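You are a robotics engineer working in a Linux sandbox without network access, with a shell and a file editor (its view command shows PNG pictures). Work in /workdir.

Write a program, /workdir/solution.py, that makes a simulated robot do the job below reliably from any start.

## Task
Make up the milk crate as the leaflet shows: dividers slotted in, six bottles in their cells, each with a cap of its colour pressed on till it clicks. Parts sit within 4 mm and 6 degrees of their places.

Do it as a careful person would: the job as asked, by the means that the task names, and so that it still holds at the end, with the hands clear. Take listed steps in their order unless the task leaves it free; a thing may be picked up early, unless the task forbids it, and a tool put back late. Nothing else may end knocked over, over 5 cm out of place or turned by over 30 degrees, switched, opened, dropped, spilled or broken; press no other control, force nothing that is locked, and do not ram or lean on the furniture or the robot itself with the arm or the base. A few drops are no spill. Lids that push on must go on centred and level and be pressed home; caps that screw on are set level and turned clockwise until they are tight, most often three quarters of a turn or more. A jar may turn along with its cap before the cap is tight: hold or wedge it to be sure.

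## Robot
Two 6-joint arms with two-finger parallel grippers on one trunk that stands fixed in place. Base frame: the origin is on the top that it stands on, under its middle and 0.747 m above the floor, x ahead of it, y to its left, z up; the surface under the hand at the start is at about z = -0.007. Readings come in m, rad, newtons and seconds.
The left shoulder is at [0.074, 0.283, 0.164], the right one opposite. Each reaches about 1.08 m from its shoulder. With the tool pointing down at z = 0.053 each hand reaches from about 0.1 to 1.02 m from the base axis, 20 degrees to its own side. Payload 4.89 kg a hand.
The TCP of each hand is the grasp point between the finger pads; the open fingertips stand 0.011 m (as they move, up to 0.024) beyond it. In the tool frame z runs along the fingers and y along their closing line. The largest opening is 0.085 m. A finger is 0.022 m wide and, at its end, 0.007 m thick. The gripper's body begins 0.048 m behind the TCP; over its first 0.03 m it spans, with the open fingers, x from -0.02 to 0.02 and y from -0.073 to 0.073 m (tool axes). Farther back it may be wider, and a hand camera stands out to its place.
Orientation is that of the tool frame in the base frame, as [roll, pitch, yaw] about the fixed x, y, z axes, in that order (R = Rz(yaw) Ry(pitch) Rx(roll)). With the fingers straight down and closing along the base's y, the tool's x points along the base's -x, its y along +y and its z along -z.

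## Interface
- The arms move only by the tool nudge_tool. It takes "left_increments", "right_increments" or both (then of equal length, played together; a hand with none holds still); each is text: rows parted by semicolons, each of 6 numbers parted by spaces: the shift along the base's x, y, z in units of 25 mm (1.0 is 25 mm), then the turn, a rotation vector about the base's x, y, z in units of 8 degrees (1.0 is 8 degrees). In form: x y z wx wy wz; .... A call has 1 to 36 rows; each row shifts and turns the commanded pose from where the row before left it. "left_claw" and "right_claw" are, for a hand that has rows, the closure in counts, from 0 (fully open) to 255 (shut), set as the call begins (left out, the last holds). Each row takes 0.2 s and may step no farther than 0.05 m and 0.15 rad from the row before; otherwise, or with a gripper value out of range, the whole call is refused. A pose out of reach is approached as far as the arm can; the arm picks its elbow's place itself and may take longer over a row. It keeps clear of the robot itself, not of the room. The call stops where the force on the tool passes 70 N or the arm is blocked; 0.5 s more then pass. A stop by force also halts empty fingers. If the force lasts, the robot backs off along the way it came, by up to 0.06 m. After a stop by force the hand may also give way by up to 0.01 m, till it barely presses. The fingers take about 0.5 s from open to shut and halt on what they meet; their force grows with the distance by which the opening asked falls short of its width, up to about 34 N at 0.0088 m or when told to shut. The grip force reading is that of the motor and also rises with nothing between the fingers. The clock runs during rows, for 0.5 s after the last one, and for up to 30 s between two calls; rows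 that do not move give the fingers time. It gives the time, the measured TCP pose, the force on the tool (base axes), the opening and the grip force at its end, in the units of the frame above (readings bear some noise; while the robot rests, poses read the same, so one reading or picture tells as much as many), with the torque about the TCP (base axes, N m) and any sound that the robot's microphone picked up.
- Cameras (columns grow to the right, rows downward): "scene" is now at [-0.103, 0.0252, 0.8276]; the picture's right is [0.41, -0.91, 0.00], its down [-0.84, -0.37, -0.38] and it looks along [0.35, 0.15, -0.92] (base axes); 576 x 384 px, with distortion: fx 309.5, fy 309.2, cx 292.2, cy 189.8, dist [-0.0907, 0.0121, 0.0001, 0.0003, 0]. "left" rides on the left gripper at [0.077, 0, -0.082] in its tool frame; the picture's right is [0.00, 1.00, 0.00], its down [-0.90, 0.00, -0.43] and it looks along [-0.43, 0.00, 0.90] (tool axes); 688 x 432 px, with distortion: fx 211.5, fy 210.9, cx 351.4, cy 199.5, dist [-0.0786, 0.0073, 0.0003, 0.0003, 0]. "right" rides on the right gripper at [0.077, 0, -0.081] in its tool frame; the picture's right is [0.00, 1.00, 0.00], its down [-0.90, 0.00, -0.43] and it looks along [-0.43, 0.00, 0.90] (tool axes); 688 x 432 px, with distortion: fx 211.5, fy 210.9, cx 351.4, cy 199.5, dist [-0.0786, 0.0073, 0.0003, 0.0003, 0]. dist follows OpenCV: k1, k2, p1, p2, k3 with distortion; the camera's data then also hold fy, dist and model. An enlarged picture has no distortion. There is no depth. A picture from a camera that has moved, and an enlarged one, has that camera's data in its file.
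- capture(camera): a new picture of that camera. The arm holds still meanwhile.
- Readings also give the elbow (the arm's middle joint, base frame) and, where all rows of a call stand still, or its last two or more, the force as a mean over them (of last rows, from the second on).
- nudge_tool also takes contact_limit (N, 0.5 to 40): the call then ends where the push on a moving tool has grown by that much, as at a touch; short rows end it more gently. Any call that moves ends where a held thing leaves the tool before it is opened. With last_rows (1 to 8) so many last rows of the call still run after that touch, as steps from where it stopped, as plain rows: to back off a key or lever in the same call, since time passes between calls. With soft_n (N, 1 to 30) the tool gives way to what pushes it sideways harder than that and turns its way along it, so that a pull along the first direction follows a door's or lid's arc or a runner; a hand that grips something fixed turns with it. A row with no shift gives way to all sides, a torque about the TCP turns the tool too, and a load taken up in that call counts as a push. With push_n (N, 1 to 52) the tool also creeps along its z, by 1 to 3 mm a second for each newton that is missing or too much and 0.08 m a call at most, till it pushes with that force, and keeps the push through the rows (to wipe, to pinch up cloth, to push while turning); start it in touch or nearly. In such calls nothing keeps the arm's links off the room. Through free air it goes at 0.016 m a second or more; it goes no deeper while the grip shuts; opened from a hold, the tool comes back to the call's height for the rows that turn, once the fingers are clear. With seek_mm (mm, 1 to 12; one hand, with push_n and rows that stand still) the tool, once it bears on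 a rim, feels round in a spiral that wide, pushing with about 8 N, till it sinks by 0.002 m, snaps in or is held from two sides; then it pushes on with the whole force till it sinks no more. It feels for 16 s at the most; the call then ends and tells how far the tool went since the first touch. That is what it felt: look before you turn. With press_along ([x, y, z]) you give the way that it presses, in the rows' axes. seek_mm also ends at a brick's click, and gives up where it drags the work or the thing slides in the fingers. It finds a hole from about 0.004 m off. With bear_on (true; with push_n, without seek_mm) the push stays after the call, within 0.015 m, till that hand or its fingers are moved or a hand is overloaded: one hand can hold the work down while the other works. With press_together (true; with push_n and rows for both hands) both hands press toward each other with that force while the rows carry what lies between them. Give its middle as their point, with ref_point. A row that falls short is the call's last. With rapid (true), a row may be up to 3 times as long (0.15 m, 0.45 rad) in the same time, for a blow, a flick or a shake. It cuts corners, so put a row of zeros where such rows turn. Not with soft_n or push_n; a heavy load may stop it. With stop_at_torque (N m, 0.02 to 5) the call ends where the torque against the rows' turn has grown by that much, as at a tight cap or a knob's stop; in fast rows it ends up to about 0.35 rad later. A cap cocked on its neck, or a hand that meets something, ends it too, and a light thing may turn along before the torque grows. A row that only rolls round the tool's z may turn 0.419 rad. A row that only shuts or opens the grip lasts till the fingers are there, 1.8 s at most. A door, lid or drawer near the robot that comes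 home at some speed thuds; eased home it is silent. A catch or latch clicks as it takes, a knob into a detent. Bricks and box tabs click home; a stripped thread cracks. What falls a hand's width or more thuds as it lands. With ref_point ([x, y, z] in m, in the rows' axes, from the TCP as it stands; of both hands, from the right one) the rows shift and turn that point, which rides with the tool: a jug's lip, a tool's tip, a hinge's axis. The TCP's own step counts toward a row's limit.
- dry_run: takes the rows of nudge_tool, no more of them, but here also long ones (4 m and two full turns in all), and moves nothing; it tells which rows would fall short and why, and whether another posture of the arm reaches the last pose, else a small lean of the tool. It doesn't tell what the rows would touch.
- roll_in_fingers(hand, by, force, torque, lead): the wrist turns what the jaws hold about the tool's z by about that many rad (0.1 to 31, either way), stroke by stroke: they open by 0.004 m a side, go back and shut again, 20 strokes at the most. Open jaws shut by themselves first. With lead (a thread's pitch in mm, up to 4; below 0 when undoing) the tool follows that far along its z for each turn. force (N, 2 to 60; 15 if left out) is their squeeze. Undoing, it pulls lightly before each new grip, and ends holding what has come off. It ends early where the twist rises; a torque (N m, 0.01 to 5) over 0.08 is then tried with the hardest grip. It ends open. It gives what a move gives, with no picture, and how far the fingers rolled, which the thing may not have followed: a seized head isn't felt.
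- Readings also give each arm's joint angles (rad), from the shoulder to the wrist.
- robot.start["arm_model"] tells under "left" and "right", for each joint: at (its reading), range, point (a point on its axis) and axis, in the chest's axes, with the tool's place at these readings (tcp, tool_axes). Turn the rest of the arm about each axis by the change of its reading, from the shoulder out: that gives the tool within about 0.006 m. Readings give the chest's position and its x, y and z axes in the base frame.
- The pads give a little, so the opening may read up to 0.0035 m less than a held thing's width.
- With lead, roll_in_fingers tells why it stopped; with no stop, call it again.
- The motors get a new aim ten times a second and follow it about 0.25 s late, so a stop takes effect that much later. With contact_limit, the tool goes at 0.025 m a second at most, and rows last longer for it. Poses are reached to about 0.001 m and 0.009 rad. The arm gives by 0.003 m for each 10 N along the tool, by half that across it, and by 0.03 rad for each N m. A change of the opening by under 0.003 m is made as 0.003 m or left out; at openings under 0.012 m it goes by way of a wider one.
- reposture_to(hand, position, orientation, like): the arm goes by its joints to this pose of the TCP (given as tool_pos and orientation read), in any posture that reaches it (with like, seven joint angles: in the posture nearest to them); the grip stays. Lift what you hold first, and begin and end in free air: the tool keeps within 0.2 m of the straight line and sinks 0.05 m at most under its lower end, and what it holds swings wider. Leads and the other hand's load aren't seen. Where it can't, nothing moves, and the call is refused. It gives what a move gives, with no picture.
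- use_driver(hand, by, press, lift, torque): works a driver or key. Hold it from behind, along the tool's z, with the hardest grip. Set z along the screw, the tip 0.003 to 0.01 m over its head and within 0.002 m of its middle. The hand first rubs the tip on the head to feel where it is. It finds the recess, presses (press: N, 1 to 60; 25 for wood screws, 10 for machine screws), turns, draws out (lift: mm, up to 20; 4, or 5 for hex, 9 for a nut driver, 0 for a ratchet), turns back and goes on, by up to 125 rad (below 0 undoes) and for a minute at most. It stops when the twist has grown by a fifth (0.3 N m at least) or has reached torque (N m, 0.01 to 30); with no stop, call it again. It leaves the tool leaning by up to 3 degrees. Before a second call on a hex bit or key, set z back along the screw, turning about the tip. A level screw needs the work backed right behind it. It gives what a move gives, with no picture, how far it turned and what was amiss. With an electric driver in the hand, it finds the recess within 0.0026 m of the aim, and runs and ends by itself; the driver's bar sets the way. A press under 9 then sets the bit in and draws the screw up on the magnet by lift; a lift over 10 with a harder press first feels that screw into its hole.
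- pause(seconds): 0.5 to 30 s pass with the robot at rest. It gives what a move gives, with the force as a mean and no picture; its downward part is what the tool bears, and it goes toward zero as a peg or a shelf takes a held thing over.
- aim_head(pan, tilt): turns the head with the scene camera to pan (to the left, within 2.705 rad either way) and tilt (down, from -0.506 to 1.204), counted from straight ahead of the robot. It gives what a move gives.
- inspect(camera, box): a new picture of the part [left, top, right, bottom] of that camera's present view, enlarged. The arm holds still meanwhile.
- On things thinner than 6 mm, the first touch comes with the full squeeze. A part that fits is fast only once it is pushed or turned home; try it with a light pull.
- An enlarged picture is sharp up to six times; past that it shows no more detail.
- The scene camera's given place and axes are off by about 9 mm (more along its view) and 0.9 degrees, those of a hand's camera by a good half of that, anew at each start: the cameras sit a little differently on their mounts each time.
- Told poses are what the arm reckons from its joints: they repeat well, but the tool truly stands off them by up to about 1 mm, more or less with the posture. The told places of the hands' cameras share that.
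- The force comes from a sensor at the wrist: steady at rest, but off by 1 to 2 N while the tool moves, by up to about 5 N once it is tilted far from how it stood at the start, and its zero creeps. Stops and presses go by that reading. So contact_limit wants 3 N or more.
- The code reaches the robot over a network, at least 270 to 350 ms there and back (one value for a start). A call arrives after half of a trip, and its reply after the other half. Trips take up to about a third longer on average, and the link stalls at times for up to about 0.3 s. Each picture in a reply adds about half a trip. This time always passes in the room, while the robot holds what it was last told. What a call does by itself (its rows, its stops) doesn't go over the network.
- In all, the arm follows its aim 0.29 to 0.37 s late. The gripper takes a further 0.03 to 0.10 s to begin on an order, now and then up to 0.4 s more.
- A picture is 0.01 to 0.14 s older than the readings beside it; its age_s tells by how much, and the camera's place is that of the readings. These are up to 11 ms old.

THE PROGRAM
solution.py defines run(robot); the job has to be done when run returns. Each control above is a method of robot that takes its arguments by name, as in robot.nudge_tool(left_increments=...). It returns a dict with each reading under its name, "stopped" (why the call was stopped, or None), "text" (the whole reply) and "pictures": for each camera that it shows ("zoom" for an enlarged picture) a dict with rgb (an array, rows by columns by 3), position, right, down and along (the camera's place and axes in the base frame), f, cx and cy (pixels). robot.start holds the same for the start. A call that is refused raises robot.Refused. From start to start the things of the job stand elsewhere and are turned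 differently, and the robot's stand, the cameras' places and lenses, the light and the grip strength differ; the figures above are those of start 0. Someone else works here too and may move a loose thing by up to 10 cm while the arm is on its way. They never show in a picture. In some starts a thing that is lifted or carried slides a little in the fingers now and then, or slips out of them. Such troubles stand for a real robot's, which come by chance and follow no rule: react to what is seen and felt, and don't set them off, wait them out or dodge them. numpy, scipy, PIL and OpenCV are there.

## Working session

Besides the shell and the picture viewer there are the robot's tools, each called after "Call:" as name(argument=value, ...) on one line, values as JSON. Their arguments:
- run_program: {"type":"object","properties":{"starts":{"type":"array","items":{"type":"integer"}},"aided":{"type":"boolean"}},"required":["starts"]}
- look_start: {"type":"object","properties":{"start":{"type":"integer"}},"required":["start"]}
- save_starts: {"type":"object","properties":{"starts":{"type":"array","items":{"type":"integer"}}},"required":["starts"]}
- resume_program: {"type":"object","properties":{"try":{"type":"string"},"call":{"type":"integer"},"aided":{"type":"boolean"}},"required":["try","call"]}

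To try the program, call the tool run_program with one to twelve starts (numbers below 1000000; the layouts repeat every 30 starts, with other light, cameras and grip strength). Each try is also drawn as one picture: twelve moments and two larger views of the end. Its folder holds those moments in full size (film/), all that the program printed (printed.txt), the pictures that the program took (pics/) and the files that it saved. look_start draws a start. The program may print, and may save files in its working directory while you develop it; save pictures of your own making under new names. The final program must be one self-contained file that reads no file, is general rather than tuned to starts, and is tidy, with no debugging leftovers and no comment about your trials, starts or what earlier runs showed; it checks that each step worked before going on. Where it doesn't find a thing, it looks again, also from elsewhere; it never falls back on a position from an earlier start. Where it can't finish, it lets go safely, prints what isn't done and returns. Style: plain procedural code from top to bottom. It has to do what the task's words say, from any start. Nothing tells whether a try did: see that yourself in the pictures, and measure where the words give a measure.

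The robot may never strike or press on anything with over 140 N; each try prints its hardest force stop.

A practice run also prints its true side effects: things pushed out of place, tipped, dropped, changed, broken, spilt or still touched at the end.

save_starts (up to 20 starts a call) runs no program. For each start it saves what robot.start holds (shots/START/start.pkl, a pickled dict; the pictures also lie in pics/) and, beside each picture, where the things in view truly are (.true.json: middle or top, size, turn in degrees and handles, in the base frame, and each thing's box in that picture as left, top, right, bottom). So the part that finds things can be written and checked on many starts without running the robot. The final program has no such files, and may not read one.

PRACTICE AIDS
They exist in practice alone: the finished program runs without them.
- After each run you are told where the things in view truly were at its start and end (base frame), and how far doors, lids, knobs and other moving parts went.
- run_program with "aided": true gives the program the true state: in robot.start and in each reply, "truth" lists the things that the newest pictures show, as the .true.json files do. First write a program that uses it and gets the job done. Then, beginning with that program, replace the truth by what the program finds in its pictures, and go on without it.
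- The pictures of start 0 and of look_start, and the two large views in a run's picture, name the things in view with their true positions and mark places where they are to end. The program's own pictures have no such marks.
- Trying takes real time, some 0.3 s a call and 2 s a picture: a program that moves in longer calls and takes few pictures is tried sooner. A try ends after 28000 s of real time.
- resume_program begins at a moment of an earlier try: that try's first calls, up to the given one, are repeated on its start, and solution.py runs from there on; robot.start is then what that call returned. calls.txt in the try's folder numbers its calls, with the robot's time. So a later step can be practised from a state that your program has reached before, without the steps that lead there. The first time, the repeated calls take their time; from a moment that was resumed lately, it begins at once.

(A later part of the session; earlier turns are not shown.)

Call:
run_program(starts=[0,3,5,7,8,10,11,16], aided=true)

```text
start 0: the program ran to its end; ended at 681 s after 405 calls; force stops 0; side effects: none; picture: runs/014_start0/film.png
truly, at the start (base frame, m): milk crate middle [0.395, 0.071, 0.026], turned -86.0 degrees; long divider middle [0.49, -0.156, 0.038], turned -92.0 degrees; short divider middle [0.4, -0.153, 0.038], turned -92.0 degrees; short divider middle [0.445, -0.154, 0.038], turned -92.0 degrees; whole milk bottle middle [0.401, 0.381, 0.066], turned -32.0 degrees; whole milk bottle middle [0.234, -0.042, 0.066], turned -14.0 degrees; semi-skimmed milk bottle middle [0.411, 0.273, 0.066], turned -160.0 degrees; semi-skimmed milk bottle middle [0.165, 0.49, 0.066], turned 68.0 degrees; skimmed milk bottle middle [0.355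, 0.501, 0.066], turned 163.0 degrees; blue bottle cap middle [0.174, 0.195, 0.0], turned -27.0 degrees; blue bottle cap middle [0.256, 0.158, 0.0], turned -173.0 degrees; green bottle cap middle [0.436, -0.279, 0.0], turned -30.0 degrees; green bottle cap middle [0.135, -0.122, 0.0], turned 75.0 degrees; red bottle cap middle [0.232, -0.181, 0.0], turned -94.0 degrees; red bottle cap middle [0.319, -0.243, 0.0], turned 157.0 degrees; divider rack middle [0.445, -0.154, 0.005], turned -92.0 degrees
truly, at the end (base frame, m): milk crate middle [0.396, 0.071, 0.026], turned -86.0 degrees; long divider middle [0.396, 0.071, 0.038], turned -86.0 degrees; short divider middle [0.398, 0.039, 0.038], turned 4.0 degrees; short divider middle [0.394, 0.103, 0.038], turned 4.0 degrees; whole milk bottle middle [0.36, 0.133, 0.074], turned -55.0 degrees; whole milk bottle middle [0.424, 0.137, 0.074], turned -11.0 degrees; semi-skimmed milk bottle middle [0.363, 0.068, 0.074], turned -161.0 degrees; semi-skimmed milk bottle middle [0.427, 0.072, 0.074], turned 139.0 degrees; skimmed milk bottle middle [0.368, 0.004, 0.074], turned 94.0 degrees; skimmed milk bottle middle [0.433, 0.009, 0.074], turned 94.0 degrees; blue bottle cap middle [0.36, 0.133, 0.144], turned -41.0 degrees; blue bottle cap middle [0.424, 0.137, 0.144], turned -146.0 degrees; green bottle cap middle [0.363, 0.068, 0.144], turned -86.0 degrees; green bottle cap middle [0.427, 0.072, 0.144], turned 155.0 degrees; red bottle cap middle [0.433, 0.009, 0.144], turned -70.0 degrees; red bottle cap middle [0.368, 0.004, 0.144], turned -176.0 degrees

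start 3: the program ran to its end; ended at 217 s after 149 calls; force stops 0; side effects: dairy bottle2 is still touched; picture: runs/014_start3/film.png
truly, at the start (base frame, m): milk crate middle [0.248, 0.038, 0.025], turned 93.0 degrees; long divider middle [0.436, -0.188, 0.037], turned -75.0 degrees; short divider middle [0.349, -0.211, 0.037], turned -75.0 degrees; short divider middle [0.393, -0.2, 0.037], turned -75.0 degrees; whole milk bottle middle [0.267, 0.367, 0.065], turned 8.0 degrees; whole milk bottle middle [0.409, 0.091, 0.065], turned -154.0 degrees; semi-skimmed milk bottle middle [0.064, 0.15, 0.065], turned 166.0 degrees; semi-skimmed milk bottle middle [0.428, 0.401, 0.065], turned 113.0 degrees; skimmed milk bottle middle [0.282, 0.242, 0.065], turned -44.0 degrees; skimmed milk bottle middle [0.378, 0.279, 0.065], turned -129.0 degrees; blue bottle cap middle [0.27, -0.227, -0.001], turned -40.0 degrees; blue bottle cap middle [0.309, -0.417, -0.001], turned -159.0 degrees; green bottle cap middle [0.167, -0.236, -0.001], turned 2.0 degrees; green bottle cap middle [0.315, -0.338, -0.001], turned 85.0 degrees; red bottle cap middle [0.457, -0.055, -0.001], turned -174.0 degrees; red bottle cap middle [0.163, -0.139, -0.001], turned 97.0 degrees
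truly, at the end (base frame, m): milk crate middle [0.249, 0.037, 0.025], turned 93.0 degrees; long divider middle [0.249, 0.038, 0.037], turned -87.0 degrees; short divider middle [0.251, 0.006, 0.037], turned -12.0 degrees; short divider middle [0.247, 0.07, 0.037], turned -177.0 degrees; whole milk bottle middle [0.222, -0.02, 0.073], turned -76.0 degrees; whole milk bottle middle [0.409, 0.091, 0.065], turned -154.0 degrees; semi-skimmed milk bottle middle [0.217, 0.037, 0.182], turned 123.0 degrees; semi-skimmed milk bottle middle [0.428, 0.401, 0.065], turned 113.0 degrees; skimmed milk bottle middle [0.282, 0.242, 0.065], turned -44.0 degrees; skimmed milk bottle middle [0.378, 0.279, 0.065], turned -129.0 degrees; blue bottle cap middle [0.27, -0.227, -0.001], turned -40.0 degrees; blue bottle cap middle [0.309, -0.417, -0.001], turned -159.0 degrees; green bottle cap middle [0.167, -0.236, -0.001], turned 2.0 degrees; green bottle cap middle [0.315, -0.338, -0.001], turned 85.0 degrees; red bottle cap middle [0.457, -0.055, -0.001], turned -174.0 degrees; red bottle cap middle [0.163, -0.139, -0.001], turned 97.0 degrees

start 5: the program ran to its end; ended at 599 s after 389 calls; force stops 0; side effects: none; picture: runs/014_start5/film.png
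truly, at the start (base frame, m): milk crate middle [0.325, -0.039, 0.033], turned -83.0 degrees; long divider middle [0.525, -0.21, 0.045], turned -80.0 degrees; short divider middle [0.436, -0.226, 0.045], turned -80.0 degrees; short divider middle [0.481, -0.218, 0.045], turned -80.0 degrees; whole milk bottle middle [0.238, 0.164, 0.073], turned 153.0 degrees; whole milk bottle middle [0.126, 0.145, 0.073], turned -66.0 degrees; semi-skimmed milk bottle middle [0.235, 0.371, 0.073], turned -133.0 degrees; semi-skimmed milk bottle middle [0.431, 0.147, 0.073], turned 112.0 degrees; skimmed milk bottle middle [0.148, 0.016, 0.073], turned 37.0 degrees; skimmed milk bottle middle [0.174, 0.252, 0.073], turned -98.0 degrees; blue bottle cap middle [0.312, -0.288, 0.007], turned -86.0 degrees; blue bottle cap middle [0.293, -0.222, 0.007], turned -178.0 degrees; green bottle cap middle [0.356, -0.197, 0.007], turned -67.0 degrees; green bottle cap middle [0.463, -0.38, 0.007], turned 92.0 degrees; red bottle cap middle [0.142, -0.082, 0.007], turned -43.0 degrees; red bottle cap middle [0.102, -0.257, 0.007], turned -110.0 degrees
truly, at the end (base frame, m): milk crate middle [0.325, -0.039, 0.033], turned -83.0 degrees; long divider middle [0.326, -0.039, 0.045], turned -83.0 degrees; short divider middle [0.33, -0.07, 0.045], turned 7.0 degrees; short divider middle [0.322, -0.006, 0.045], turned 7.0 degrees; whole milk bottle middle [0.347, 0.028, 0.081], turned 142.0 degrees; whole milk bottle middle [0.286, 0.02, 0.081], turned -113.0 degrees; semi-skimmed milk bottle middle [0.356, -0.035, 0.081], turned -159.0 degrees; semi-skimmed milk bottle middle [0.294, -0.042, 0.081], turned 127.0 degrees; skimmed milk bottle middle [0.301, -0.107, 0.081], turned 7.0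 degrees; skimmed milk bottle middle [0.365, -0.098, 0.081], turned -100.0 degrees; blue bottle cap middle [0.347, 0.028, 0.15], turned -101.0 degrees; blue bottle cap middle [0.286, 0.02, 0.15], turned -83.0 degrees; green bottle cap middle [0.294, -0.042, 0.15], turned -128.0 degrees; green bottle cap middle [0.356, -0.035, 0.15], turned 157.0 degrees; red bottle cap middle [0.365, -0.098, 0.15], turned -82.0 degrees; red bottle cap middle [0.301, -0.107, 0.15], turned -68.0 degrees

start 7: the program ran to its end; ended at 611 s after 373 calls; force stops 0; side effects: none; picture: runs/014_start7/film.png
truly, at the start (base frame, m): milk crate middle [0.246, -0.028, 0.031], turned -170.0 degrees; long divider middle [0.463, -0.289, 0.043], turned -96.0 degrees; short divider middle [0.373, -0.279, 0.043], turned -96.0 degrees; short divider middle [0.418, -0.284, 0.043], turned -96.0 degrees; whole milk bottle middle [0.324, 0.175, 0.071], turned 95.0 degrees; whole milk bottle middle [0.122, 0.106, 0.071], turned 128.0 degrees; semi-skimmed milk bottle middle [0.255, 0.263, 0.071], turned -105.0 degrees; semi-skimmed milk bottle middle [0.435, 0.1, 0.071], turned 154.0 degrees; skimmed milk bottle middle [0.437, -0.057, 0.071], turned -113.0 degrees; skimmed milk bottle middle [0.136, 0.215, 0.071], turned -48.0 degrees; blue bottle cap middle [0.379, -0.442, 0.005], turned 94.0 degrees; green bottle cap middle [0.289, -0.467, 0.005], turned -174.0 degrees; green bottle cap middle [0.4, -0.143, 0.005], turned 115.0 degrees; red bottle cap middle [0.279, -0.265, 0.005], turned 167.0 degrees; red bottle cap middle [0.322, -0.15, 0.005], turned -172.0 degrees; leaflet middle [0.612, -0.1, 0.131], turned -88.0 degrees
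truly, at the end (base frame, m): milk crate middle [0.246, -0.028, 0.031], turned -170.0 degrees; long divider middle [0.246, -0.027, 0.043], turned 10.0 degrees; short divider middle [0.214, -0.033, 0.043], turned -83.0 degrees; short divider middle [0.278, -0.021, 0.043], turned -80.0 degrees; whole milk bottle middle [0.305, 0.015, 0.079], turned 85.0 degrees; whole milk bottle middle [0.317, -0.047, 0.079], turned 100.0 degrees; semi-skimmed milk bottle middle [0.241, 0.004, 0.079], turned 40.0 degrees; semi-skimmed milk bottle middle [0.246, -0.058, 0.079], turned 115.0 degrees; skimmed milk bottle middle [0.178, -0.007, 0.079], turned -80.0 degrees; skimmed milk bottle middle [0.187, -0.07, 0.079], turned -65.0 degrees; blue bottle cap middle [0.317, -0.047, 0.148], turned 115.0 degrees; blue bottle cap middle [0.305, 0.015, 0.148], turned -111.0 degrees; green bottle cap middle [0.241, 0.004, 0.148], turned 31.0 degrees; green bottle cap middle [0.246, -0.058, 0.148], turned 98.0 degrees; red bottle cap middle [0.187, -0.07, 0.148], turned -155.0 degrees; red bottle cap middle [0.178, -0.007, 0.148], turned 175.0 degrees

start 8: the program ran to its end; ended at 114 s after 70 calls; force stops 0; side effects: none; picture: runs/014_start8/film.png
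truly, at the start (base frame, m): milk crate middle [0.327, -0.049, 0.024], turned -66.0 degrees; long divider middle [0.506, -0.232, 0.036], turned -69.0 degrees; short divider middle [0.422, -0.264, 0.036], turned -69.0 degrees; short divider middle [0.464, -0.248, 0.036], turned -69.0 degrees; whole milk bottle middle [0.218, 0.305, 0.064], turned -7.0 degrees; whole milk bottle middle [0.141, -0.099, 0.064], turned 53.0 degrees; semi-skimmed milk bottle middle [0.379, 0.161, 0.064], turned -13.0 degrees; semi-skimmed milk bottle middle [0.243, 0.14, 0.064], turned 169.0 degrees; skimmed milk bottle middle [0.156, 0.309, 0.064], turned -85.0 degrees; skimmed milk bottle middle [0.043, 0.14, 0.064], turned -108.0 degrees; blue bottle cap middle [0.636, -0.299, -0.002], turned 171.0 degrees; blue bottle cap middle [0.283, -0.285, -0.002], turned -1.0 degrees; green bottle cap middle [0.398, -0.398, -0.002], turned -173.0 degrees; green bottle cap middle [0.334, -0.447, -0.002], turned 122.0 degrees; red bottle cap middle [0.479, -0.015, -0.002], turned -119.0 degrees; red bottle cap middle [0.195, -0.315, -0.002], turned 83.0 degrees
truly, at the end (base frame, m): milk crate middle [0.327, -0.049, 0.024], turned -66.0 degrees; long divider middle [0.327, -0.049, 0.036], turned -66.0 degrees; short divider middle [0.378, -0.293, 0.005], turned -57.0 degrees; short divider middle [0.314, -0.019, 0.036], turned 24.0 degrees; whole milk bottle middle [0.218, 0.305, 0.064], turned -7.0 degrees; whole milk bottle middle [0.141, -0.099, 0.064], turned 53.0 degrees; semi-skimmed milk bottle middle [0.379, 0.161, 0.064], turned -13.0 degrees; semi-skimmed milk bottle middle [0.243, 0.14, 0.064], turned 169.0 degrees; skimmed milk bottle middle [0.156, 0.309, 0.064], turned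 -85.0 degrees; skimmed milk bottle middle [0.043, 0.14, 0.064], turned -108.0 degrees; blue bottle cap middle [0.636, -0.299, -0.002], turned 171.0 degrees; blue bottle cap middle [0.283, -0.285, -0.002], turned -1.0 degrees; green bottle cap middle [0.398, -0.398, -0.002], turned -173.0 degrees; green bottle cap middle [0.334, -0.447, -0.002], turned 122.0 degrees; red bottle cap middle [0.479, -0.015, -0.002], turned -119.0 degrees; red bottle cap middle [0.195, -0.315, -0.002], turned 83.0 degrees

start 10: the program ran to its end; ended at 699 s after 419 calls; force stops 0; side effects: none; picture: runs/014_start10/film.png
truly, at the start (base frame, m): milk crate middle [0.367, 0.088, 0.027], turned 39.0 degrees; long divider middle [0.449, -0.186, 0.039], turned -94.0 degrees; short divider middle [0.359, -0.18, 0.039], turned -94.0 degrees; short divider middle [0.404, -0.183, 0.039], turned -94.0 degrees; whole milk bottle middle [0.166, 0.131, 0.067], turned 25.0 degrees; semi-skimmed milk bottle middle [0.305, 0.277, 0.067], turned 63.0 degrees; semi-skimmed milk bottle middle [0.447, 0.537, 0.067], turned 25.0 degrees; skimmed milk bottle middle [0.334, 0.369, 0.067], turned 77.0 degrees; skimmed milk bottle middle [0.512, 0.345, 0.067], turned -60.0 degrees; blue bottle cap middle [0.203, -0.312, 0.001], turned 1.0 degrees; blue bottle cap middle [0.073, 0.082, 0.001], turned -148.0 degrees; green bottle cap middle [0.162, -0.155, 0.001], turned 21.0 degrees; green bottle cap middle [0.077, -0.214, 0.001], turned -26.0 degrees; red bottle cap middle [0.246, -0.237, 0.001], turned -34.0 degrees; red bottle cap middle [0.181, -0.053, 0.001], turned -48.0 degrees; leaflet middle [0.609, 0.061, 0.126], turned -97.0 degrees
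truly, at the end (base frame, m): milk crate middle [0.368, 0.088, 0.027], turned 39.0 degrees; long divider middle [0.367, 0.088, 0.039], turned -141.0 degrees; short divider middle [0.392, 0.108, 0.039], turned -51.0 degrees; short divider middle [0.343, 0.067, 0.039], turned -51.0 degrees; whole milk bottle middle [0.297, 0.073, 0.075], turned -36.0 degrees; whole milk bottle middle [0.337, 0.023, 0.075], turned 24.0 degrees; semi-skimmed milk bottle middle [0.346, 0.113, 0.075], turned 9.0 degrees; semi-skimmed milk bottle middle [0.387, 0.064, 0.075], turned -21.0 degrees; skimmed milk bottle middle [0.437, 0.104, 0.075], turned 39.0 degrees; skimmed milk bottle middle [0.397, 0.153, 0.075], turned -81.0 degrees; blue bottle cap middle [0.297, 0.073, 0.144], turned -51.0 degrees; blue bottle cap middle [0.337, 0.023, 0.144], turned -111.0 degrees; green bottle cap middle [0.346, 0.113, 0.144], turned 54.0 degrees; green bottle cap middle [0.387, 0.064, 0.144], turned -51.0 degrees; red bottle cap middle [0.437, 0.104, 0.144], turned -21.0 degrees; red bottle cap middle [0.397, 0.153, 0.144], turned 24.0 degrees

start 11: the program ran to its end; ended at 568 s after 352 calls; force stops 0; side effects: none; picture: runs/014_start11/film.png
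truly, at the start (base frame, m): milk crate middle [0.319, -0.023, 0.025], turned -69.0 degrees; long divider middle [0.434, -0.265, 0.037], turned -104.0 degrees; short divider middle [0.347, -0.243, 0.037], turned -104.0 degrees; short divider middle [0.39, -0.254, 0.037], turned -104.0 degrees; whole milk bottle middle [0.421, 0.173, 0.065], turned -111.0 degrees; whole milk bottle middle [0.438, 0.284, 0.065], turned 174.0 degrees; semi-skimmed milk bottle middle [0.248, 0.189, 0.065], turned -54.0 degrees; semi-skimmed milk bottle middle [0.215, 0.315, 0.065], turned -27.0 degrees; skimmed milk bottle middle [0.1, 0.035, 0.065], turned 111.0 degrees; skimmed milk bottle middle [0.051, 0.119, 0.065], turned 64.0 degrees; blue bottle cap middle [0.167, -0.063, -0.001], turned 36.0 degrees; blue bottle cap middle [0.471, -0.099, -0.001], turned -115.0 degrees; green bottle cap middle [0.229, -0.196, -0.001], turned 132.0 degrees; green bottle cap middle [0.268, -0.298, -0.001], turned 115.0 degrees; red bottle cap middle [0.459, 0.012, -0.001], turned 80.0 degrees; leaflet middle [0.614, 0.013, 0.125], turned -85.0 degrees
truly, at the end (base frame, m): milk crate middle [0.319, -0.023, 0.025], turned -69.0 degrees; long divider middle [0.319, -0.023, 0.037], turned -69.0 degrees; short divider middle [0.33, -0.053, 0.037], turned -159.0 degrees; short divider middle [0.308, 0.007, 0.037], turned 21.0 degrees; whole milk bottle middle [0.326, 0.048, 0.073], turned -129.0 degrees; whole milk bottle middle [0.266, 0.024, 0.073], turned 164.0 degrees; semi-skimmed milk bottle middle [0.288, -0.036, 0.073], turned -68.0 degrees; semi-skimmed milk bottle middle [0.349, -0.012, 0.073], turned -54.0 degrees; skimmed milk bottle middle [0.198, 0.075, 0.02], turned 111.0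 degrees; skimmed milk bottle middle [0.373, -0.071, 0.073], turned -21.0 degrees; blue bottle cap middle [0.326, 0.048, 0.142], turned 50.0 degrees; blue bottle cap middle [0.266, 0.024, 0.142], turned -129.0 degrees; green bottle cap middle [0.349, -0.012, 0.142], turned 126.0 degrees; green bottle cap middle [0.288, -0.036, 0.142], turned -129.0 degrees; red bottle cap middle [0.303, -0.442, -0.001], turned 57.0 degrees; red bottle cap middle [0.373, -0.071, 0.142], turned 78.0 degrees

start 16: the program ran to its end; ended at 686 s after 394 calls; force stops 0; side effects: none; picture: runs/014_start16/film.png
truly, at the start (base frame, m): milk crate middle [0.324, -0.145, 0.028], turned -173.0 degrees; long divider middle [0.431, -0.332, 0.04], turned -83.0 degrees; short divider middle [0.342, -0.343, 0.04], turned -83.0 degrees; short divider middle [0.386, -0.337, 0.04], turned -83.0 degrees; whole milk bottle middle [0.35, 0.005, 0.068], turned -69.0 degrees; whole milk bottle middle [0.218, 0.337, 0.068], turned 87.0 degrees; semi-skimmed milk bottle middle [0.248, 0.149, 0.068], turned -92.0 degrees; semi-skimmed milk bottle middle [0.354, 0.164, 0.068], turned 161.0 degrees; skimmed milk bottle middle [0.032, 0.154, 0.068], turned 101.0 degrees; skimmed milk bottle middle [0.224, 0.045, 0.068], turned 84.0 degrees; blue bottle cap middle [0.085, -0.089, 0.002], turned 51.0 degrees; blue bottle cap middle [0.223, -0.295, 0.002], turned -13.0 degrees; green bottle cap middle [0.371, -0.471, 0.002], turned 30.0 degrees; green bottle cap middle [0.075, -0.305, 0.002], turned 63.0 degrees; red bottle cap middle [0.269, -0.399, 0.002], turned -6.0 degrees; red bottle cap middle [0.086, -0.195, 0.002], turned 13.0 degrees
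truly, at the end (base frame, m): milk crate middle [0.324, -0.145, 0.028], turned -173.0 degrees; long divider middle [0.325, -0.145, 0.04], turned 7.0 degrees; short divider middle [0.293, -0.148, 0.04], turned -83.0 degrees; short divider middle [0.356, -0.141, 0.04], turned -83.0 degrees; whole milk bottle middle [0.383, -0.106, 0.076], turned -68.0 degrees; whole milk bottle middle [0.392, -0.169, 0.076], turned 7.0 degrees; semi-skimmed milk bottle middle [0.321, -0.112, 0.076], turned -127.0 degrees; semi-skimmed milk bottle middle [0.329, -0.176, 0.076], turned 82.0 degrees; skimmed milk bottle middle [0.256, -0.123, 0.076], turned 112.0 degrees; skimmed milk bottle middle [0.265, -0.186, 0.076], turned 67.0 degrees; blue bottle cap middle [0.383, -0.106, 0.145], turned 22.0 degrees; blue bottle cap middle [0.392, -0.169, 0.145], turned 7.0 degrees; green bottle cap middle [0.329, -0.176, 0.145], turned 8.0 degrees; green bottle cap middle [0.321, -0.112, 0.145], turned 110.0 degrees; red bottle cap middle [0.256, -0.123, 0.145], turned 22.0 degrees; red bottle cap middle [0.265, -0.186, 0.145], turned 37.0 degrees
```

```bash
cd /workdir && ls dev tmp runs | head -150 && wc -l dev/*.py
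```

```text
dev:
p0_head.py
p1_arm.py
p2_things.py
p3_plan.py
p4_move.py
p7_grip.py
x1.py
x2.py
x3.py
x4.py
x5.py
x6.py
x7.py
x_base.py

runs:
003_start0
004_start0
005_start0
006_start3
007_start2
007_start4
008_start0
008_start1
008_start10
008_start11
008_start2
008_start3
008_start4
008_start5
008_start6
008_start7
008_start8
008_start9
009_start12
009_start13
009_start14
009_start15
009_start16
009_start17
009_start19
009_start20
009_start21
009_start22
009_start23
009_start24
010_start25
010_start26
010_start27
010_start29
010_start31
010_start34
010_start36
010_start42
010_start45
010_start58
011_start3
011_start5
011_start7
011_start8
011_start9
012_start0
012_start10
012_start11
012_start14
012_start16
012_start3
012_start5
012_start7
012_start8
012_start9
013_start2
013_start21
013_start58
013_start7
013_start8
014_start0
014_start10
014_start11
014_start16
014_start3
014_start5
014_start7
014_start8

tmp:
a.py
an1.py
dv.py
m1.png
m2.png
m3.png
mont.py
o1.txt
o2.txt
plan_test.py
probe_fit.py
   11 dev/p0_head.py
  110 dev/p1_arm.py
   84 dev/p2_things.py
  157 dev/p3_plan.py
   92 dev/p4_move.py
  130 dev/p7_grip.py
   34 dev/x1.py
   63 dev/x2.py
   29 dev/x3.py
   54 dev/x4.py
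   39 dev/x5.py
  155 dev/x6.py
   30 dev/x7.py
   42 dev/x_base.py
 1030 total
```

```bash
cd /workdir && grep -E 'MOVED|LOST|SLIP|bad|push|press|now' runs/014_start*/printed.txt | cut -c1-220 | head -150
```

```text
runs/014_start0/printed.txt: 394.4 press in grip  [-0.8  2.8 16.1] [ 0.0012 -0.0001  0.0005]
runs/014_start0/printed.txt: 408.1 push 35 snap [-2.9  2.2 34.6] [ 0.0008 -0.0003 -0.002 ] t: 408.1 left_tool_pos: [0.4328, 0.0087, 0.1739] left_orientation: [-3.135, 0.0, -2.285] left_force: [-2.9, 2.2, 34.6] left_mean 
runs/014_start0/printed.txt: 410.1 after push err [ -0.5   0.5 -14.9]
runs/014_start0/printed.txt: 456.2 press in grip  [-2.2 -0.2 17. ] [ 0.0005 -0.0005  0.001 ]
runs/014_start0/printed.txt: 469.7 push 35 snap [-5.9  3.6 34.6] [ 0.0008 -0.0003 -0.0016] t: 469.7 left_tool_pos: [0.3688, 0.0037, 0.1743] left_orientation: [-3.137, -0.001, -2.288] left_force: [-5.9, 3.6, 34.6] left_me
runs/014_start0/printed.txt: 471.0 after push err [0. 0. 0.]
runs/014_start0/printed.txt: 503.7 press in grip  [-1.3  2.1 17. ] [ 0.0003 -0.0003  0.0005]
runs/014_start0/printed.txt: 517.2 push 35 snap [-3.9  2.4 34. ] [ 0.0007 -0.0008 -0.0023] t: 517.2 left_tool_pos: [0.4277, 0.0712, 0.1736] left_orientation: [3.142, -0.005, -1.503] left_force: [-3.9, 2.4, 34.0] left_mea
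runs/014_start0/printed.txt: 518.5 after push err [0. 0. 0.]
runs/014_start0/printed.txt: 551.5 press in grip  [-1.3  0.5 17. ] [ 0.0006 -0.0004  0.0006]
runs/014_start0/printed.txt: 565.1 push 35 snap [-3.7  0.5 33.3] [ 0.0006 -0.0003 -0.0021] t: 565.1 left_tool_pos: [0.4236, 0.1367, 0.1738] left_orientation: [-3.133, 0.002, -2.286] left_force: [-3.7, 0.5, 33.3] left_mea
runs/014_start0/printed.txt: 567.0 after push err [ -1.3   0.6 -14. ]
runs/014_start0/printed.txt: 611.6 press in grip  [-2.   0.3 17.6] [ 0.0009 -0.0005  0.0011]
runs/014_start0/printed.txt: 625.3 push 35 snap [-1.9  2.8 32.8] [ 0.0017 -0.0001 -0.002 ] t: 625.3 left_tool_pos: [0.3647, 0.0689, 0.1739] left_orientation: [-3.14, 0.009, 2.428] left_force: [-1.9, 2.8, 32.8] left_mean 
runs/014_start0/printed.txt: 627.4 after push err [ -1.8   0.3 -13.4]
runs/014_start0/printed.txt: 664.0 press in grip  [-0.7 -2.2 15.3] [0.0013 0.0011 0.0006]
runs/014_start0/printed.txt: 676.9 push 35 snap [-1.9 -3.9 34.2] [ 0.0014  0.0007 -0.0017] t: 676.9 left_tool_pos: [0.0508, 0.2609, 0.6433] left_orientation: [-3.14, 0.002, 2.377] left_force: [0.0, 0.1, 0.1] left_mean fo
runs/014_start0/printed.txt: 679.0 after push err [ -1.8  -0.8 -16.1]
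runs/014_start10/printed.txt: 158.5 near SLIP [-0.4  0.2  5.5] tilt 0 gap 0.0348 F [-0.4  0.1 -1.6] [ 0.   -0.06  0.01]
runs/014_start10/printed.txt: 167.9 over SLIP [-0.3 -0.1  5.3] tilt 0 gap 0.0348 F [ 0.2  0.2 -2.4] [-0.02  0.05 -0.02]
runs/014_start10/printed.txt: 171.0 near SLIP [-0.5  0.3  5.6] tilt 0 gap 0.0348 F [ 0.   0.1 -1.8] [0.   0.02 0.  ]
runs/014_start10/printed.txt: 398.0 press in grip snap [-2.5  1.1 13.7] [ 0.0009 -0.0006 -0.0008]
runs/014_start10/printed.txt: 439.6 press in grip  [-0.3  0.2 17.6] [ 0.0011 -0.0002  0.0001]
runs/014_start10/printed.txt: 452.8 push 35 snap [-3.7  2.4 34.8] [ 0.0015 -0.0006 -0.0025] t: 452.8 left_tool_pos: [0.3465, 0.1134, 0.1744] left_orientation: [-3.138, 0.002, 3.035] left_force: [-3.7, 2.4, 34.8] left_mea
runs/014_start10/printed.txt: 454.8 after push err [ -1.5   0.8 -13.4]
runs/014_start10/printed.txt: 523.9 press in grip  [-3.3  1.6 18. ] [ 0.0005 -0.0006 -0.0005]
runs/014_start10/printed.txt: 537.0 push 35 snap [-6.3  2.4 34.6] [ 0.0003 -0.0005 -0.0019] t: 537.0 left_tool_pos: [0.4363, 0.1035, 0.175] left_orientation: [-3.141, 0.003, 2.775] left_force: [-6.3, 2.4, 34.6] left_mean
runs/014_start10/printed.txt: 539.0 after push err [ -0.5   0.6 -13.7]
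runs/014_start10/printed.txt: 590.7 press in grip  [-2.1  2.1 17.2] [ 0.0005 -0.0006  0.0007]
runs/014_start10/printed.txt: 603.7 push 35 snap [-6.2  3.5 34. ] [-0.0002 -0.0004 -0.0021] t: 603.7 left_tool_pos: [0.3868, 0.0636, 0.1748] left_orientation: [3.135, 0.002, 1.47] left_force: [-6.2, 3.5, 34.0] left_mean 
runs/014_start10/printed.txt: 605.3 after push err [0. 0. 0.]
runs/014_start10/printed.txt: 644.6 press in grip  [-0.2  2.5 18. ] [ 0.0006 -0.0009  0.0004]
runs/014_start10/printed.txt: 658.5 push 35 snap [-2.5  2.6 34.1] [ 0.0013 -0.0008 -0.0023] t: 658.5 left_tool_pos: [0.2973, 0.0722, 0.1746] left_orientation: [3.138, -0.002, -0.103] left_force: [-2.5, 2.6, 34.1] left_me
runs/014_start10/printed.txt: 660.1 after push err [0. 0. 0.]
runs/014_start10/printed.txt: 692.3 press in grip snap [-2.1  2.5 15.3] [ 0.0009 -0.0002 -0.0007]
runs/014_start11/printed.txt: 107.5 lifted SLIP [-0.1 -0.4  1.2] tilt 2 gap 0.0041 F [ 0.7  0.1 -0.3] [-0.01  0.08 -0.02]
runs/014_start11/printed.txt: 110.8 over SLIP [0.6 0.5 1.7] tilt 2 gap 0.0041 F [ 0.5 -0.1  0.5] [0.02 0.05 0.  ]
runs/014_start11/printed.txt: 115.1 near SLIP [0.2 0.1 1.1] tilt 2 gap 0.0041 F [0.3 0.1 0.4] [-0.01  0.02  0.01]
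runs/014_start11/printed.txt: 182.2 LOST lift stopped in row 4 (right hand): the held thing left the tool; the commanded pose is now the measured one None 0.0 [0.1001 0.0348 0.2778] grip at [0.1   0.035 0.138]
runs/014_start11/printed.txt: 187.0 now [0.198 0.075 0.02 ] 90
runs/014_start11/printed.txt: 360.5 press in grip snap [-1.3  2.5 16.3] [ 0.0006 -0.0004 -0.    ]
runs/014_start11/printed.txt: 397.2 press in grip  [-1.5  3.2 16.1] [ 0.0007 -0.0006 -0.0004]
runs/014_start11/printed.txt: 411.3 push 35 snap [-2.9  5.7 35. ] [ 0.0006 -0.0006 -0.0017] t: 411.3 left_tool_pos: [0.3726, -0.0716, 0.1732] left_orientation: [-3.14, 0.002, 0.888] left_force: [-2.9, 5.7, 35.0] left_mea
runs/014_start11/printed.txt: 413.3 after push err [ -0.4   0.1 -16. ]
runs/014_start11/printed.txt: 455.5 press in grip  [-1.   1.2 16.5] [ 0.0004 -0.0006  0.0002]
runs/014_start11/printed.txt: 469.2 push 35 snap [-3.   2.9 34.2] [ 0.     -0.0015 -0.0021] t: 469.2 left_tool_pos: [0.265, 0.0235, 0.1728] left_orientation: [-3.142, -0.005, 0.106] left_force: [-3.0, 2.9, 34.2] left_mea
runs/014_start11/printed.txt: 470.7 after push err [0. 0. 0.]
runs/014_start11/printed.txt: 504.9 press in grip  [ 0.5  3.  16.5] [ 0.0004 -0.0005  0.0009]
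runs/014_start11/printed.txt: 517.8 push 35 snap [-5.1  3.1 34.7] [ 0.0003 -0.0013 -0.002 ] t: 517.8 left_tool_pos: [0.3493, -0.0133, 0.1729] left_orientation: [3.138, -0.004, -0.421] left_force: [-5.1, 3.1, 34.7] left_m
runs/014_start11/printed.txt: 519.4 after push err [0. 0. 0.]
runs/014_start11/printed.txt: 551.8 press in grip  [-1.8  2.5 17. ] [ 0.0005 -0.0007  0.0008]
runs/014_start11/printed.txt: 564.7 push 35 snap [-1.6  3.6 35. ] [ 0.0006 -0.0008 -0.0018] t: 564.7 left_tool_pos: [0.2886, -0.0368, 0.1731] left_orientation: [3.136, 0.0, 1.15] left_force: [-1.6, 3.6, 35.0] left_mean f
runs/014_start11/printed.txt: 566.2 after push err [0. 0. 0.]
runs/014_start16/printed.txt: 380.8 press in grip snap [-2.   2.9 14.5] [ 0.0002 -0.0004  0.0001]
runs/014_start16/printed.txt: 448.3 press in grip  [-2.5  0.8 15.2] [ 0.     -0.0009  0.0003]
runs/014_start16/printed.txt: 461.9 push 35 snap [-5.9  3.4 35. ] [ 0.0001 -0.0009 -0.0026] t: 461.9 left_tool_pos: [0.3921, -0.1689, 0.1753] left_orientation: [-3.141, -0.002, -1.974] left_force: [-5.9, 3.4, 35.0] left_
runs/014_start16/printed.txt: 463.4 after push err [0. 0. 0.]
runs/014_start16/printed.txt: 494.8 press in grip  [-3.   0.4 16.2] [ 0.0005 -0.0004  0.0008]
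runs/014_start16/printed.txt: 508.0 push 35 snap [-5.   4.7 33.9] [ 0.0004 -0.0005 -0.0026] t: 508.0 left_tool_pos: [0.3834, -0.1065, 0.1753] left_orientation: [-3.136, 0.0, -2.232] left_force: [-5.0, 4.7, 33.9] left_mea
runs/014_start16/printed.txt: 509.5 after push err [0. 0. 0.]
runs/014_start16/printed.txt: 546.8 press in grip  [-2.9 -0.9 18.7] [0.001  0.0002 0.0004]
runs/014_start16/printed.txt: 559.6 push 35 snap [-3.3 -0.5 34.1] [ 0.0012  0.0005 -0.0028] t: 559.6 left_tool_pos: [0.3815, 0.3986, 0.4093] left_orientation: [-3.141, 0.0, -1.283] left_force: [-0.8, -0.5, 0.7] left_mean
runs/014_start16/printed.txt: 561.7 after push err [ -0.6  -0.7 -13.3]
runs/014_start16/printed.txt: 599.0 press in grip  [-2.   2.2 17.1] [ 0.0008 -0.001   0.0006]
runs/014_start16/printed.txt: 611.7 push 35 snap [-2.7  3.8 34.1] [ 0.0003 -0.0012 -0.0027] t: 611.7 left_tool_pos: [0.2563, -0.1232, 0.1752] left_orientation: [-3.135, -0.004, -2.24] left_force: [-2.7, 3.8, 34.1] left_m
runs/014_start16/printed.txt: 613.8 after push err [  0.1   0.4 -15.3]
runs/014_start16/printed.txt: 655.0 lifted SLIP [-3.8  0.6  0.7] tilt 0 gap 0.044 F [ 0.7 -0.5 -0.8] [ 0.02  0.08 -0.06]
runs/014_start16/printed.txt: 658.5 over SLIP [-3.9  0.6  0.7] tilt 0 gap 0.044 F [ 0.5 -0.9 -0.1] [0.15 0.03 0.03]
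runs/014_start16/printed.txt: 662.6 near SLIP [-4.2  0.1 -0.1] tilt 0 gap 0.044 F [ 0.7 -1.1  0.8] [0.2  0.14 0.04]
runs/014_start16/printed.txt: 669.1 press in grip  [-0.6 -2.3 14.5] [-0.0001  0.0019 -0.0008]
runs/014_start16/printed.txt: 681.9 push 35 snap [-2.6  2.7 33.6] [-0.0001  0.0011 -0.0027] t: 681.9 left_tool_pos: [0.3209, -0.1119, 0.1752] left_orientation: [3.14, 0.007, 2.476] left_force: [-2.6, 2.7, 33.6] left_mean
runs/014_start16/printed.txt: 683.9 after push err [ -0.3   1.7 -16. ]
runs/014_start3/printed.txt: 160.0 MOVED short divider None [0.25  0.006 0.   ] [0.251 0.006 0.   ] 0 -15.0
runs/014_start3/printed.txt: 160.0 MOVED bottle blue [ 0.22  -0.029  0.   ] [ 0.222 -0.02   0.   ] 0 -169.0
runs/014_start5/printed.txt:  65.9 lifted SLIP [-1.6 -0.3  2.2] tilt 2 gap 0.0038 F [ 0.2 -0.7  0.4] [0.1  0.03 0.  ]
runs/014_start5/printed.txt:  69.7 over SLIP [-1.6 -0.1  2.1] tilt 2 gap 0.0038 F [ 0.7 -0.5  0.6] [0.07 0.07 0.  ]
runs/014_start5/printed.txt:  73.7 near SLIP [-1.2 -0.2  2.2] tilt 2 gap 0.0038 F [ 0.3 -0.6  0.7] [0.11 0.02 0.03]
runs/014_start5/printed.txt: 177.7 over SLIP [-0.8  0.3  4. ] tilt 0 gap 0.0358 F [-0.6 -0.4 -0.7] [ 0.08 -0.08  0.01]
runs/014_start5/printed.txt: 181.7 near SLIP [-1.   0.2  3.8] tilt 0 gap 0.0358 F [-0.4 -0.7 -1.8] [ 0.1  -0.04  0.  ]
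runs/014_start5/printed.txt: 239.8 lifted SLIP [ 0.4 -0.3  4.1] tilt 0 gap 0.0349 F [-0.1 -0.9 -2.4] [ 0.13 -0.04 -0.01]
runs/014_start5/printed.txt: 242.4 over SLIP [0.  0.1 4.3] tilt 0 gap 0.0349 F [-0.1 -0.1 -1.5] [0.03 0.   0.02]
runs/014_start5/printed.txt: 246.6 near SLIP [0.2 0.1 4.3] tilt 0 gap 0.0349 F [ 0.2 -0.7 -1.8] [0.11 0.02 0.  ]
runs/014_start5/printed.txt: 351.5 press in grip  [-0.4 -1.6 17.5] [ 0.0003  0.001  -0.0004]
runs/014_start5/printed.txt: 363.8 push 35 snap [-3.1 -2.1 35.8] [ 0.001   0.0003 -0.0018] t: 363.8 left_tool_pos: [-0.0266, 0.3077, 0.5181] left_orientation: [-3.14, 0.002, 2.14] left_force: [-0.5, -0.1, -0.6] left_mean
runs/014_start5/printed.txt: 365.7 after push err [ -1.3  -0.1 -13.4]
runs/014_start5/printed.txt: 408.2 press in grip  [-1.8 -2.4 17.5] [0.0001 0.0004 0.0009]
runs/014_start5/printed.txt: 421.5 push 35 snap [-3.9 -3.1 36.1] [ 0.0005  0.     -0.0021] t: 421.5 left_tool_pos: [-0.0266, 0.3077, 0.5181] left_orientation: [-3.14, 0.002, 2.14] left_force: [-0.8, 0.0, -0.3] left_mean 
runs/014_start5/printed.txt: 422.9 after push err [0. 0. 0.]
runs/014_start5/printed.txt: 453.0 press in grip snap [ 0.8  0.9 15.2] [ 0.0004  0.0001 -0.0023]
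runs/014_start5/printed.txt: 487.7 press in grip  [-1.5 -3.4 18. ] [0.0005 0.0005 0.0005]
runs/014_start5/printed.txt: 500.1 push 35 snap [-3.1 -5.4 36.1] [ 0.0002  0.     -0.0019] t: 500.1 left_tool_pos: [-0.0265, 0.3076, 0.5181] left_orientation: [-3.14, 0.002, 2.14] left_force: [-0.6, -0.1, -1.0] left_mean
runs/014_start5/printed.txt: 501.6 after push err [0. 0. 0.]
runs/014_start5/printed.txt: 530.3 press in grip  [-1.8 -3.2 17.7] [0.0004 0.0002 0.0006]
runs/014_start5/printed.txt: 542.0 push 35 snap [-3.3 -2.8 35.4] [ 0.0008  0.0003 -0.0017] t: 542.0 left_tool_pos: [-0.0265, 0.3077, 0.5181] left_orientation: [-3.14, 0.002, 2.14] left_force: [-1.0, -0.3, -0.6] left_mean
runs/014_start5/printed.txt: 544.0 after push err [ -1.1  -0.8 -14.1]
runs/014_start5/printed.txt: 582.6 press in grip  [-2.2  1.3 16.4] [ 0.0007 -0.0008  0.0001]
runs/014_start5/printed.txt: 595.0 push 35 snap [-4.6  2.8 35.6] [ 0.0006 -0.0007 -0.0022] t: 595.0 left_tool_pos: [0.3016, -0.1077, 0.1807] left_orientation: [-3.14, 0.003, 2.479] left_force: [-4.6, 2.8, 35.6] left_mean
runs/014_start5/printed.txt: 597.0 after push err [ -0.3   0.5 -16.1]
runs/014_start7/printed.txt: 188.9 over SLIP [0.4 0.  3.2] tilt 1 gap 0.0347 F [-0.8  0.  -2.1] [-0.02 -0.12  0.  ]
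runs/014_start7/printed.txt: 193.3 near SLIP [0.1 0.2 3.3] tilt 1 gap 0.0347 F [-0.3 -0.3 -1.8] [ 0.04 -0.06  0.04]
runs/014_start7/printed.txt: 237.7 MOVED short divider None [ 0.214 -0.033  0.006] [ 0.214 -0.033  0.006] 0 -4.0
runs/014_start7/printed.txt: 237.7 MOVED bottle green [ 0.252 -0.06   0.006] [ 0.246 -0.058  0.006] 0 285.0
runs/014_start7/printed.txt: 377.2 press in grip snap [-0.4 -2.9 16.6] [ 0.0008  0.     -0.0026]
runs/014_start7/printed.txt: 413.8 press in grip snap [-3.5 -1.5 16.2] [ 0.0001  0.0002 -0.0006]
runs/014_start7/printed.txt: 451.7 press in grip snap [-1.6 -3.  15.5] [ 0.0003  0.0006 -0.0003]
runs/014_start7/printed.txt: 489.6 press in grip  [-1.3 -0.8 17.4] [0.0011 0.0003 0.0001]
runs/014_start7/printed.txt: 503.1 push 35 snap [-4.2 -4.1 33.1] [ 0.0012 -0.0002 -0.0019] t: 503.1 left_tool_pos: [-0.0579, 0.341, 0.5179] left_orientation: [3.141, -0.002, 1.815] left_force: [0.2, -0.5, 0.1] left_mean 
runs/014_start7/printed.txt: 505.2 after push err [ -0.9  -0.1 -13.7]
runs/014_start7/printed.txt: 543.8 over SLIP [-0.7 -0.2 -3. ] tilt 3 gap 0.0437 F [ 0.  -0.2 -0.4] [0.04 0.01 0.03]
runs/014_start7/printed.txt: 548.1 near SLIP [-1.5 -0.2 -3.9] tilt 3 gap 0.0437 F [-0.2 -0.3  0.4] [0.02 0.   0.02]
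runs/014_start7/printed.txt: 554.4 press in grip snap [-1.3 -1.4 14. ] [ 0.0011  0.0016 -0.0005]
runs/014_start7/printed.txt: 582.1 over SLIP [-1.3 -0.2 -3.2] tilt 2 gap 0.0437 F [ 0.4 -0.7 -0.1] [0.12 0.08 0.  ]
runs/014_start7/printed.txt: 586.4 near SLIP [-1.1 -0.2 -3. ] tilt 2 gap 0.0437 F [ 0.1  0.4 -0.3] [-0.03  0.05  0.06]
runs/014_start7/printed.txt: 592.9 press in grip  [-1.2 -1.4 15.8] [ 0.0011 -0.      0.0001]
runs/014_start7/printed.txt: 606.9 push 35 snap [-4.7 -5.6 35.1] [ 0.0004  0.0008 -0.0018] t: 606.9 left_tool_pos: [-0.0578, 0.341, 0.518] left_orientation: [3.141, -0.002, 1.815] left_force: [0.0, -0.1, 0.2] left_mean f
runs/014_start7/printed.txt: 608.9 after push err [ -0.8  -0.5 -14.2]
runs/014_start8/printed.txt: 108.8 LOST lift stopped in row 5 (right hand): the held thing left the tool; the commanded pose is now the measured one None 0.0 [ 0.4303 -0.2841  0.2092] grip at [ 0.43  -0.285  0.06 ]
runs/014_start8/printed.txt: 113.4 now [ 0.378 -0.293  0.005] 110
```

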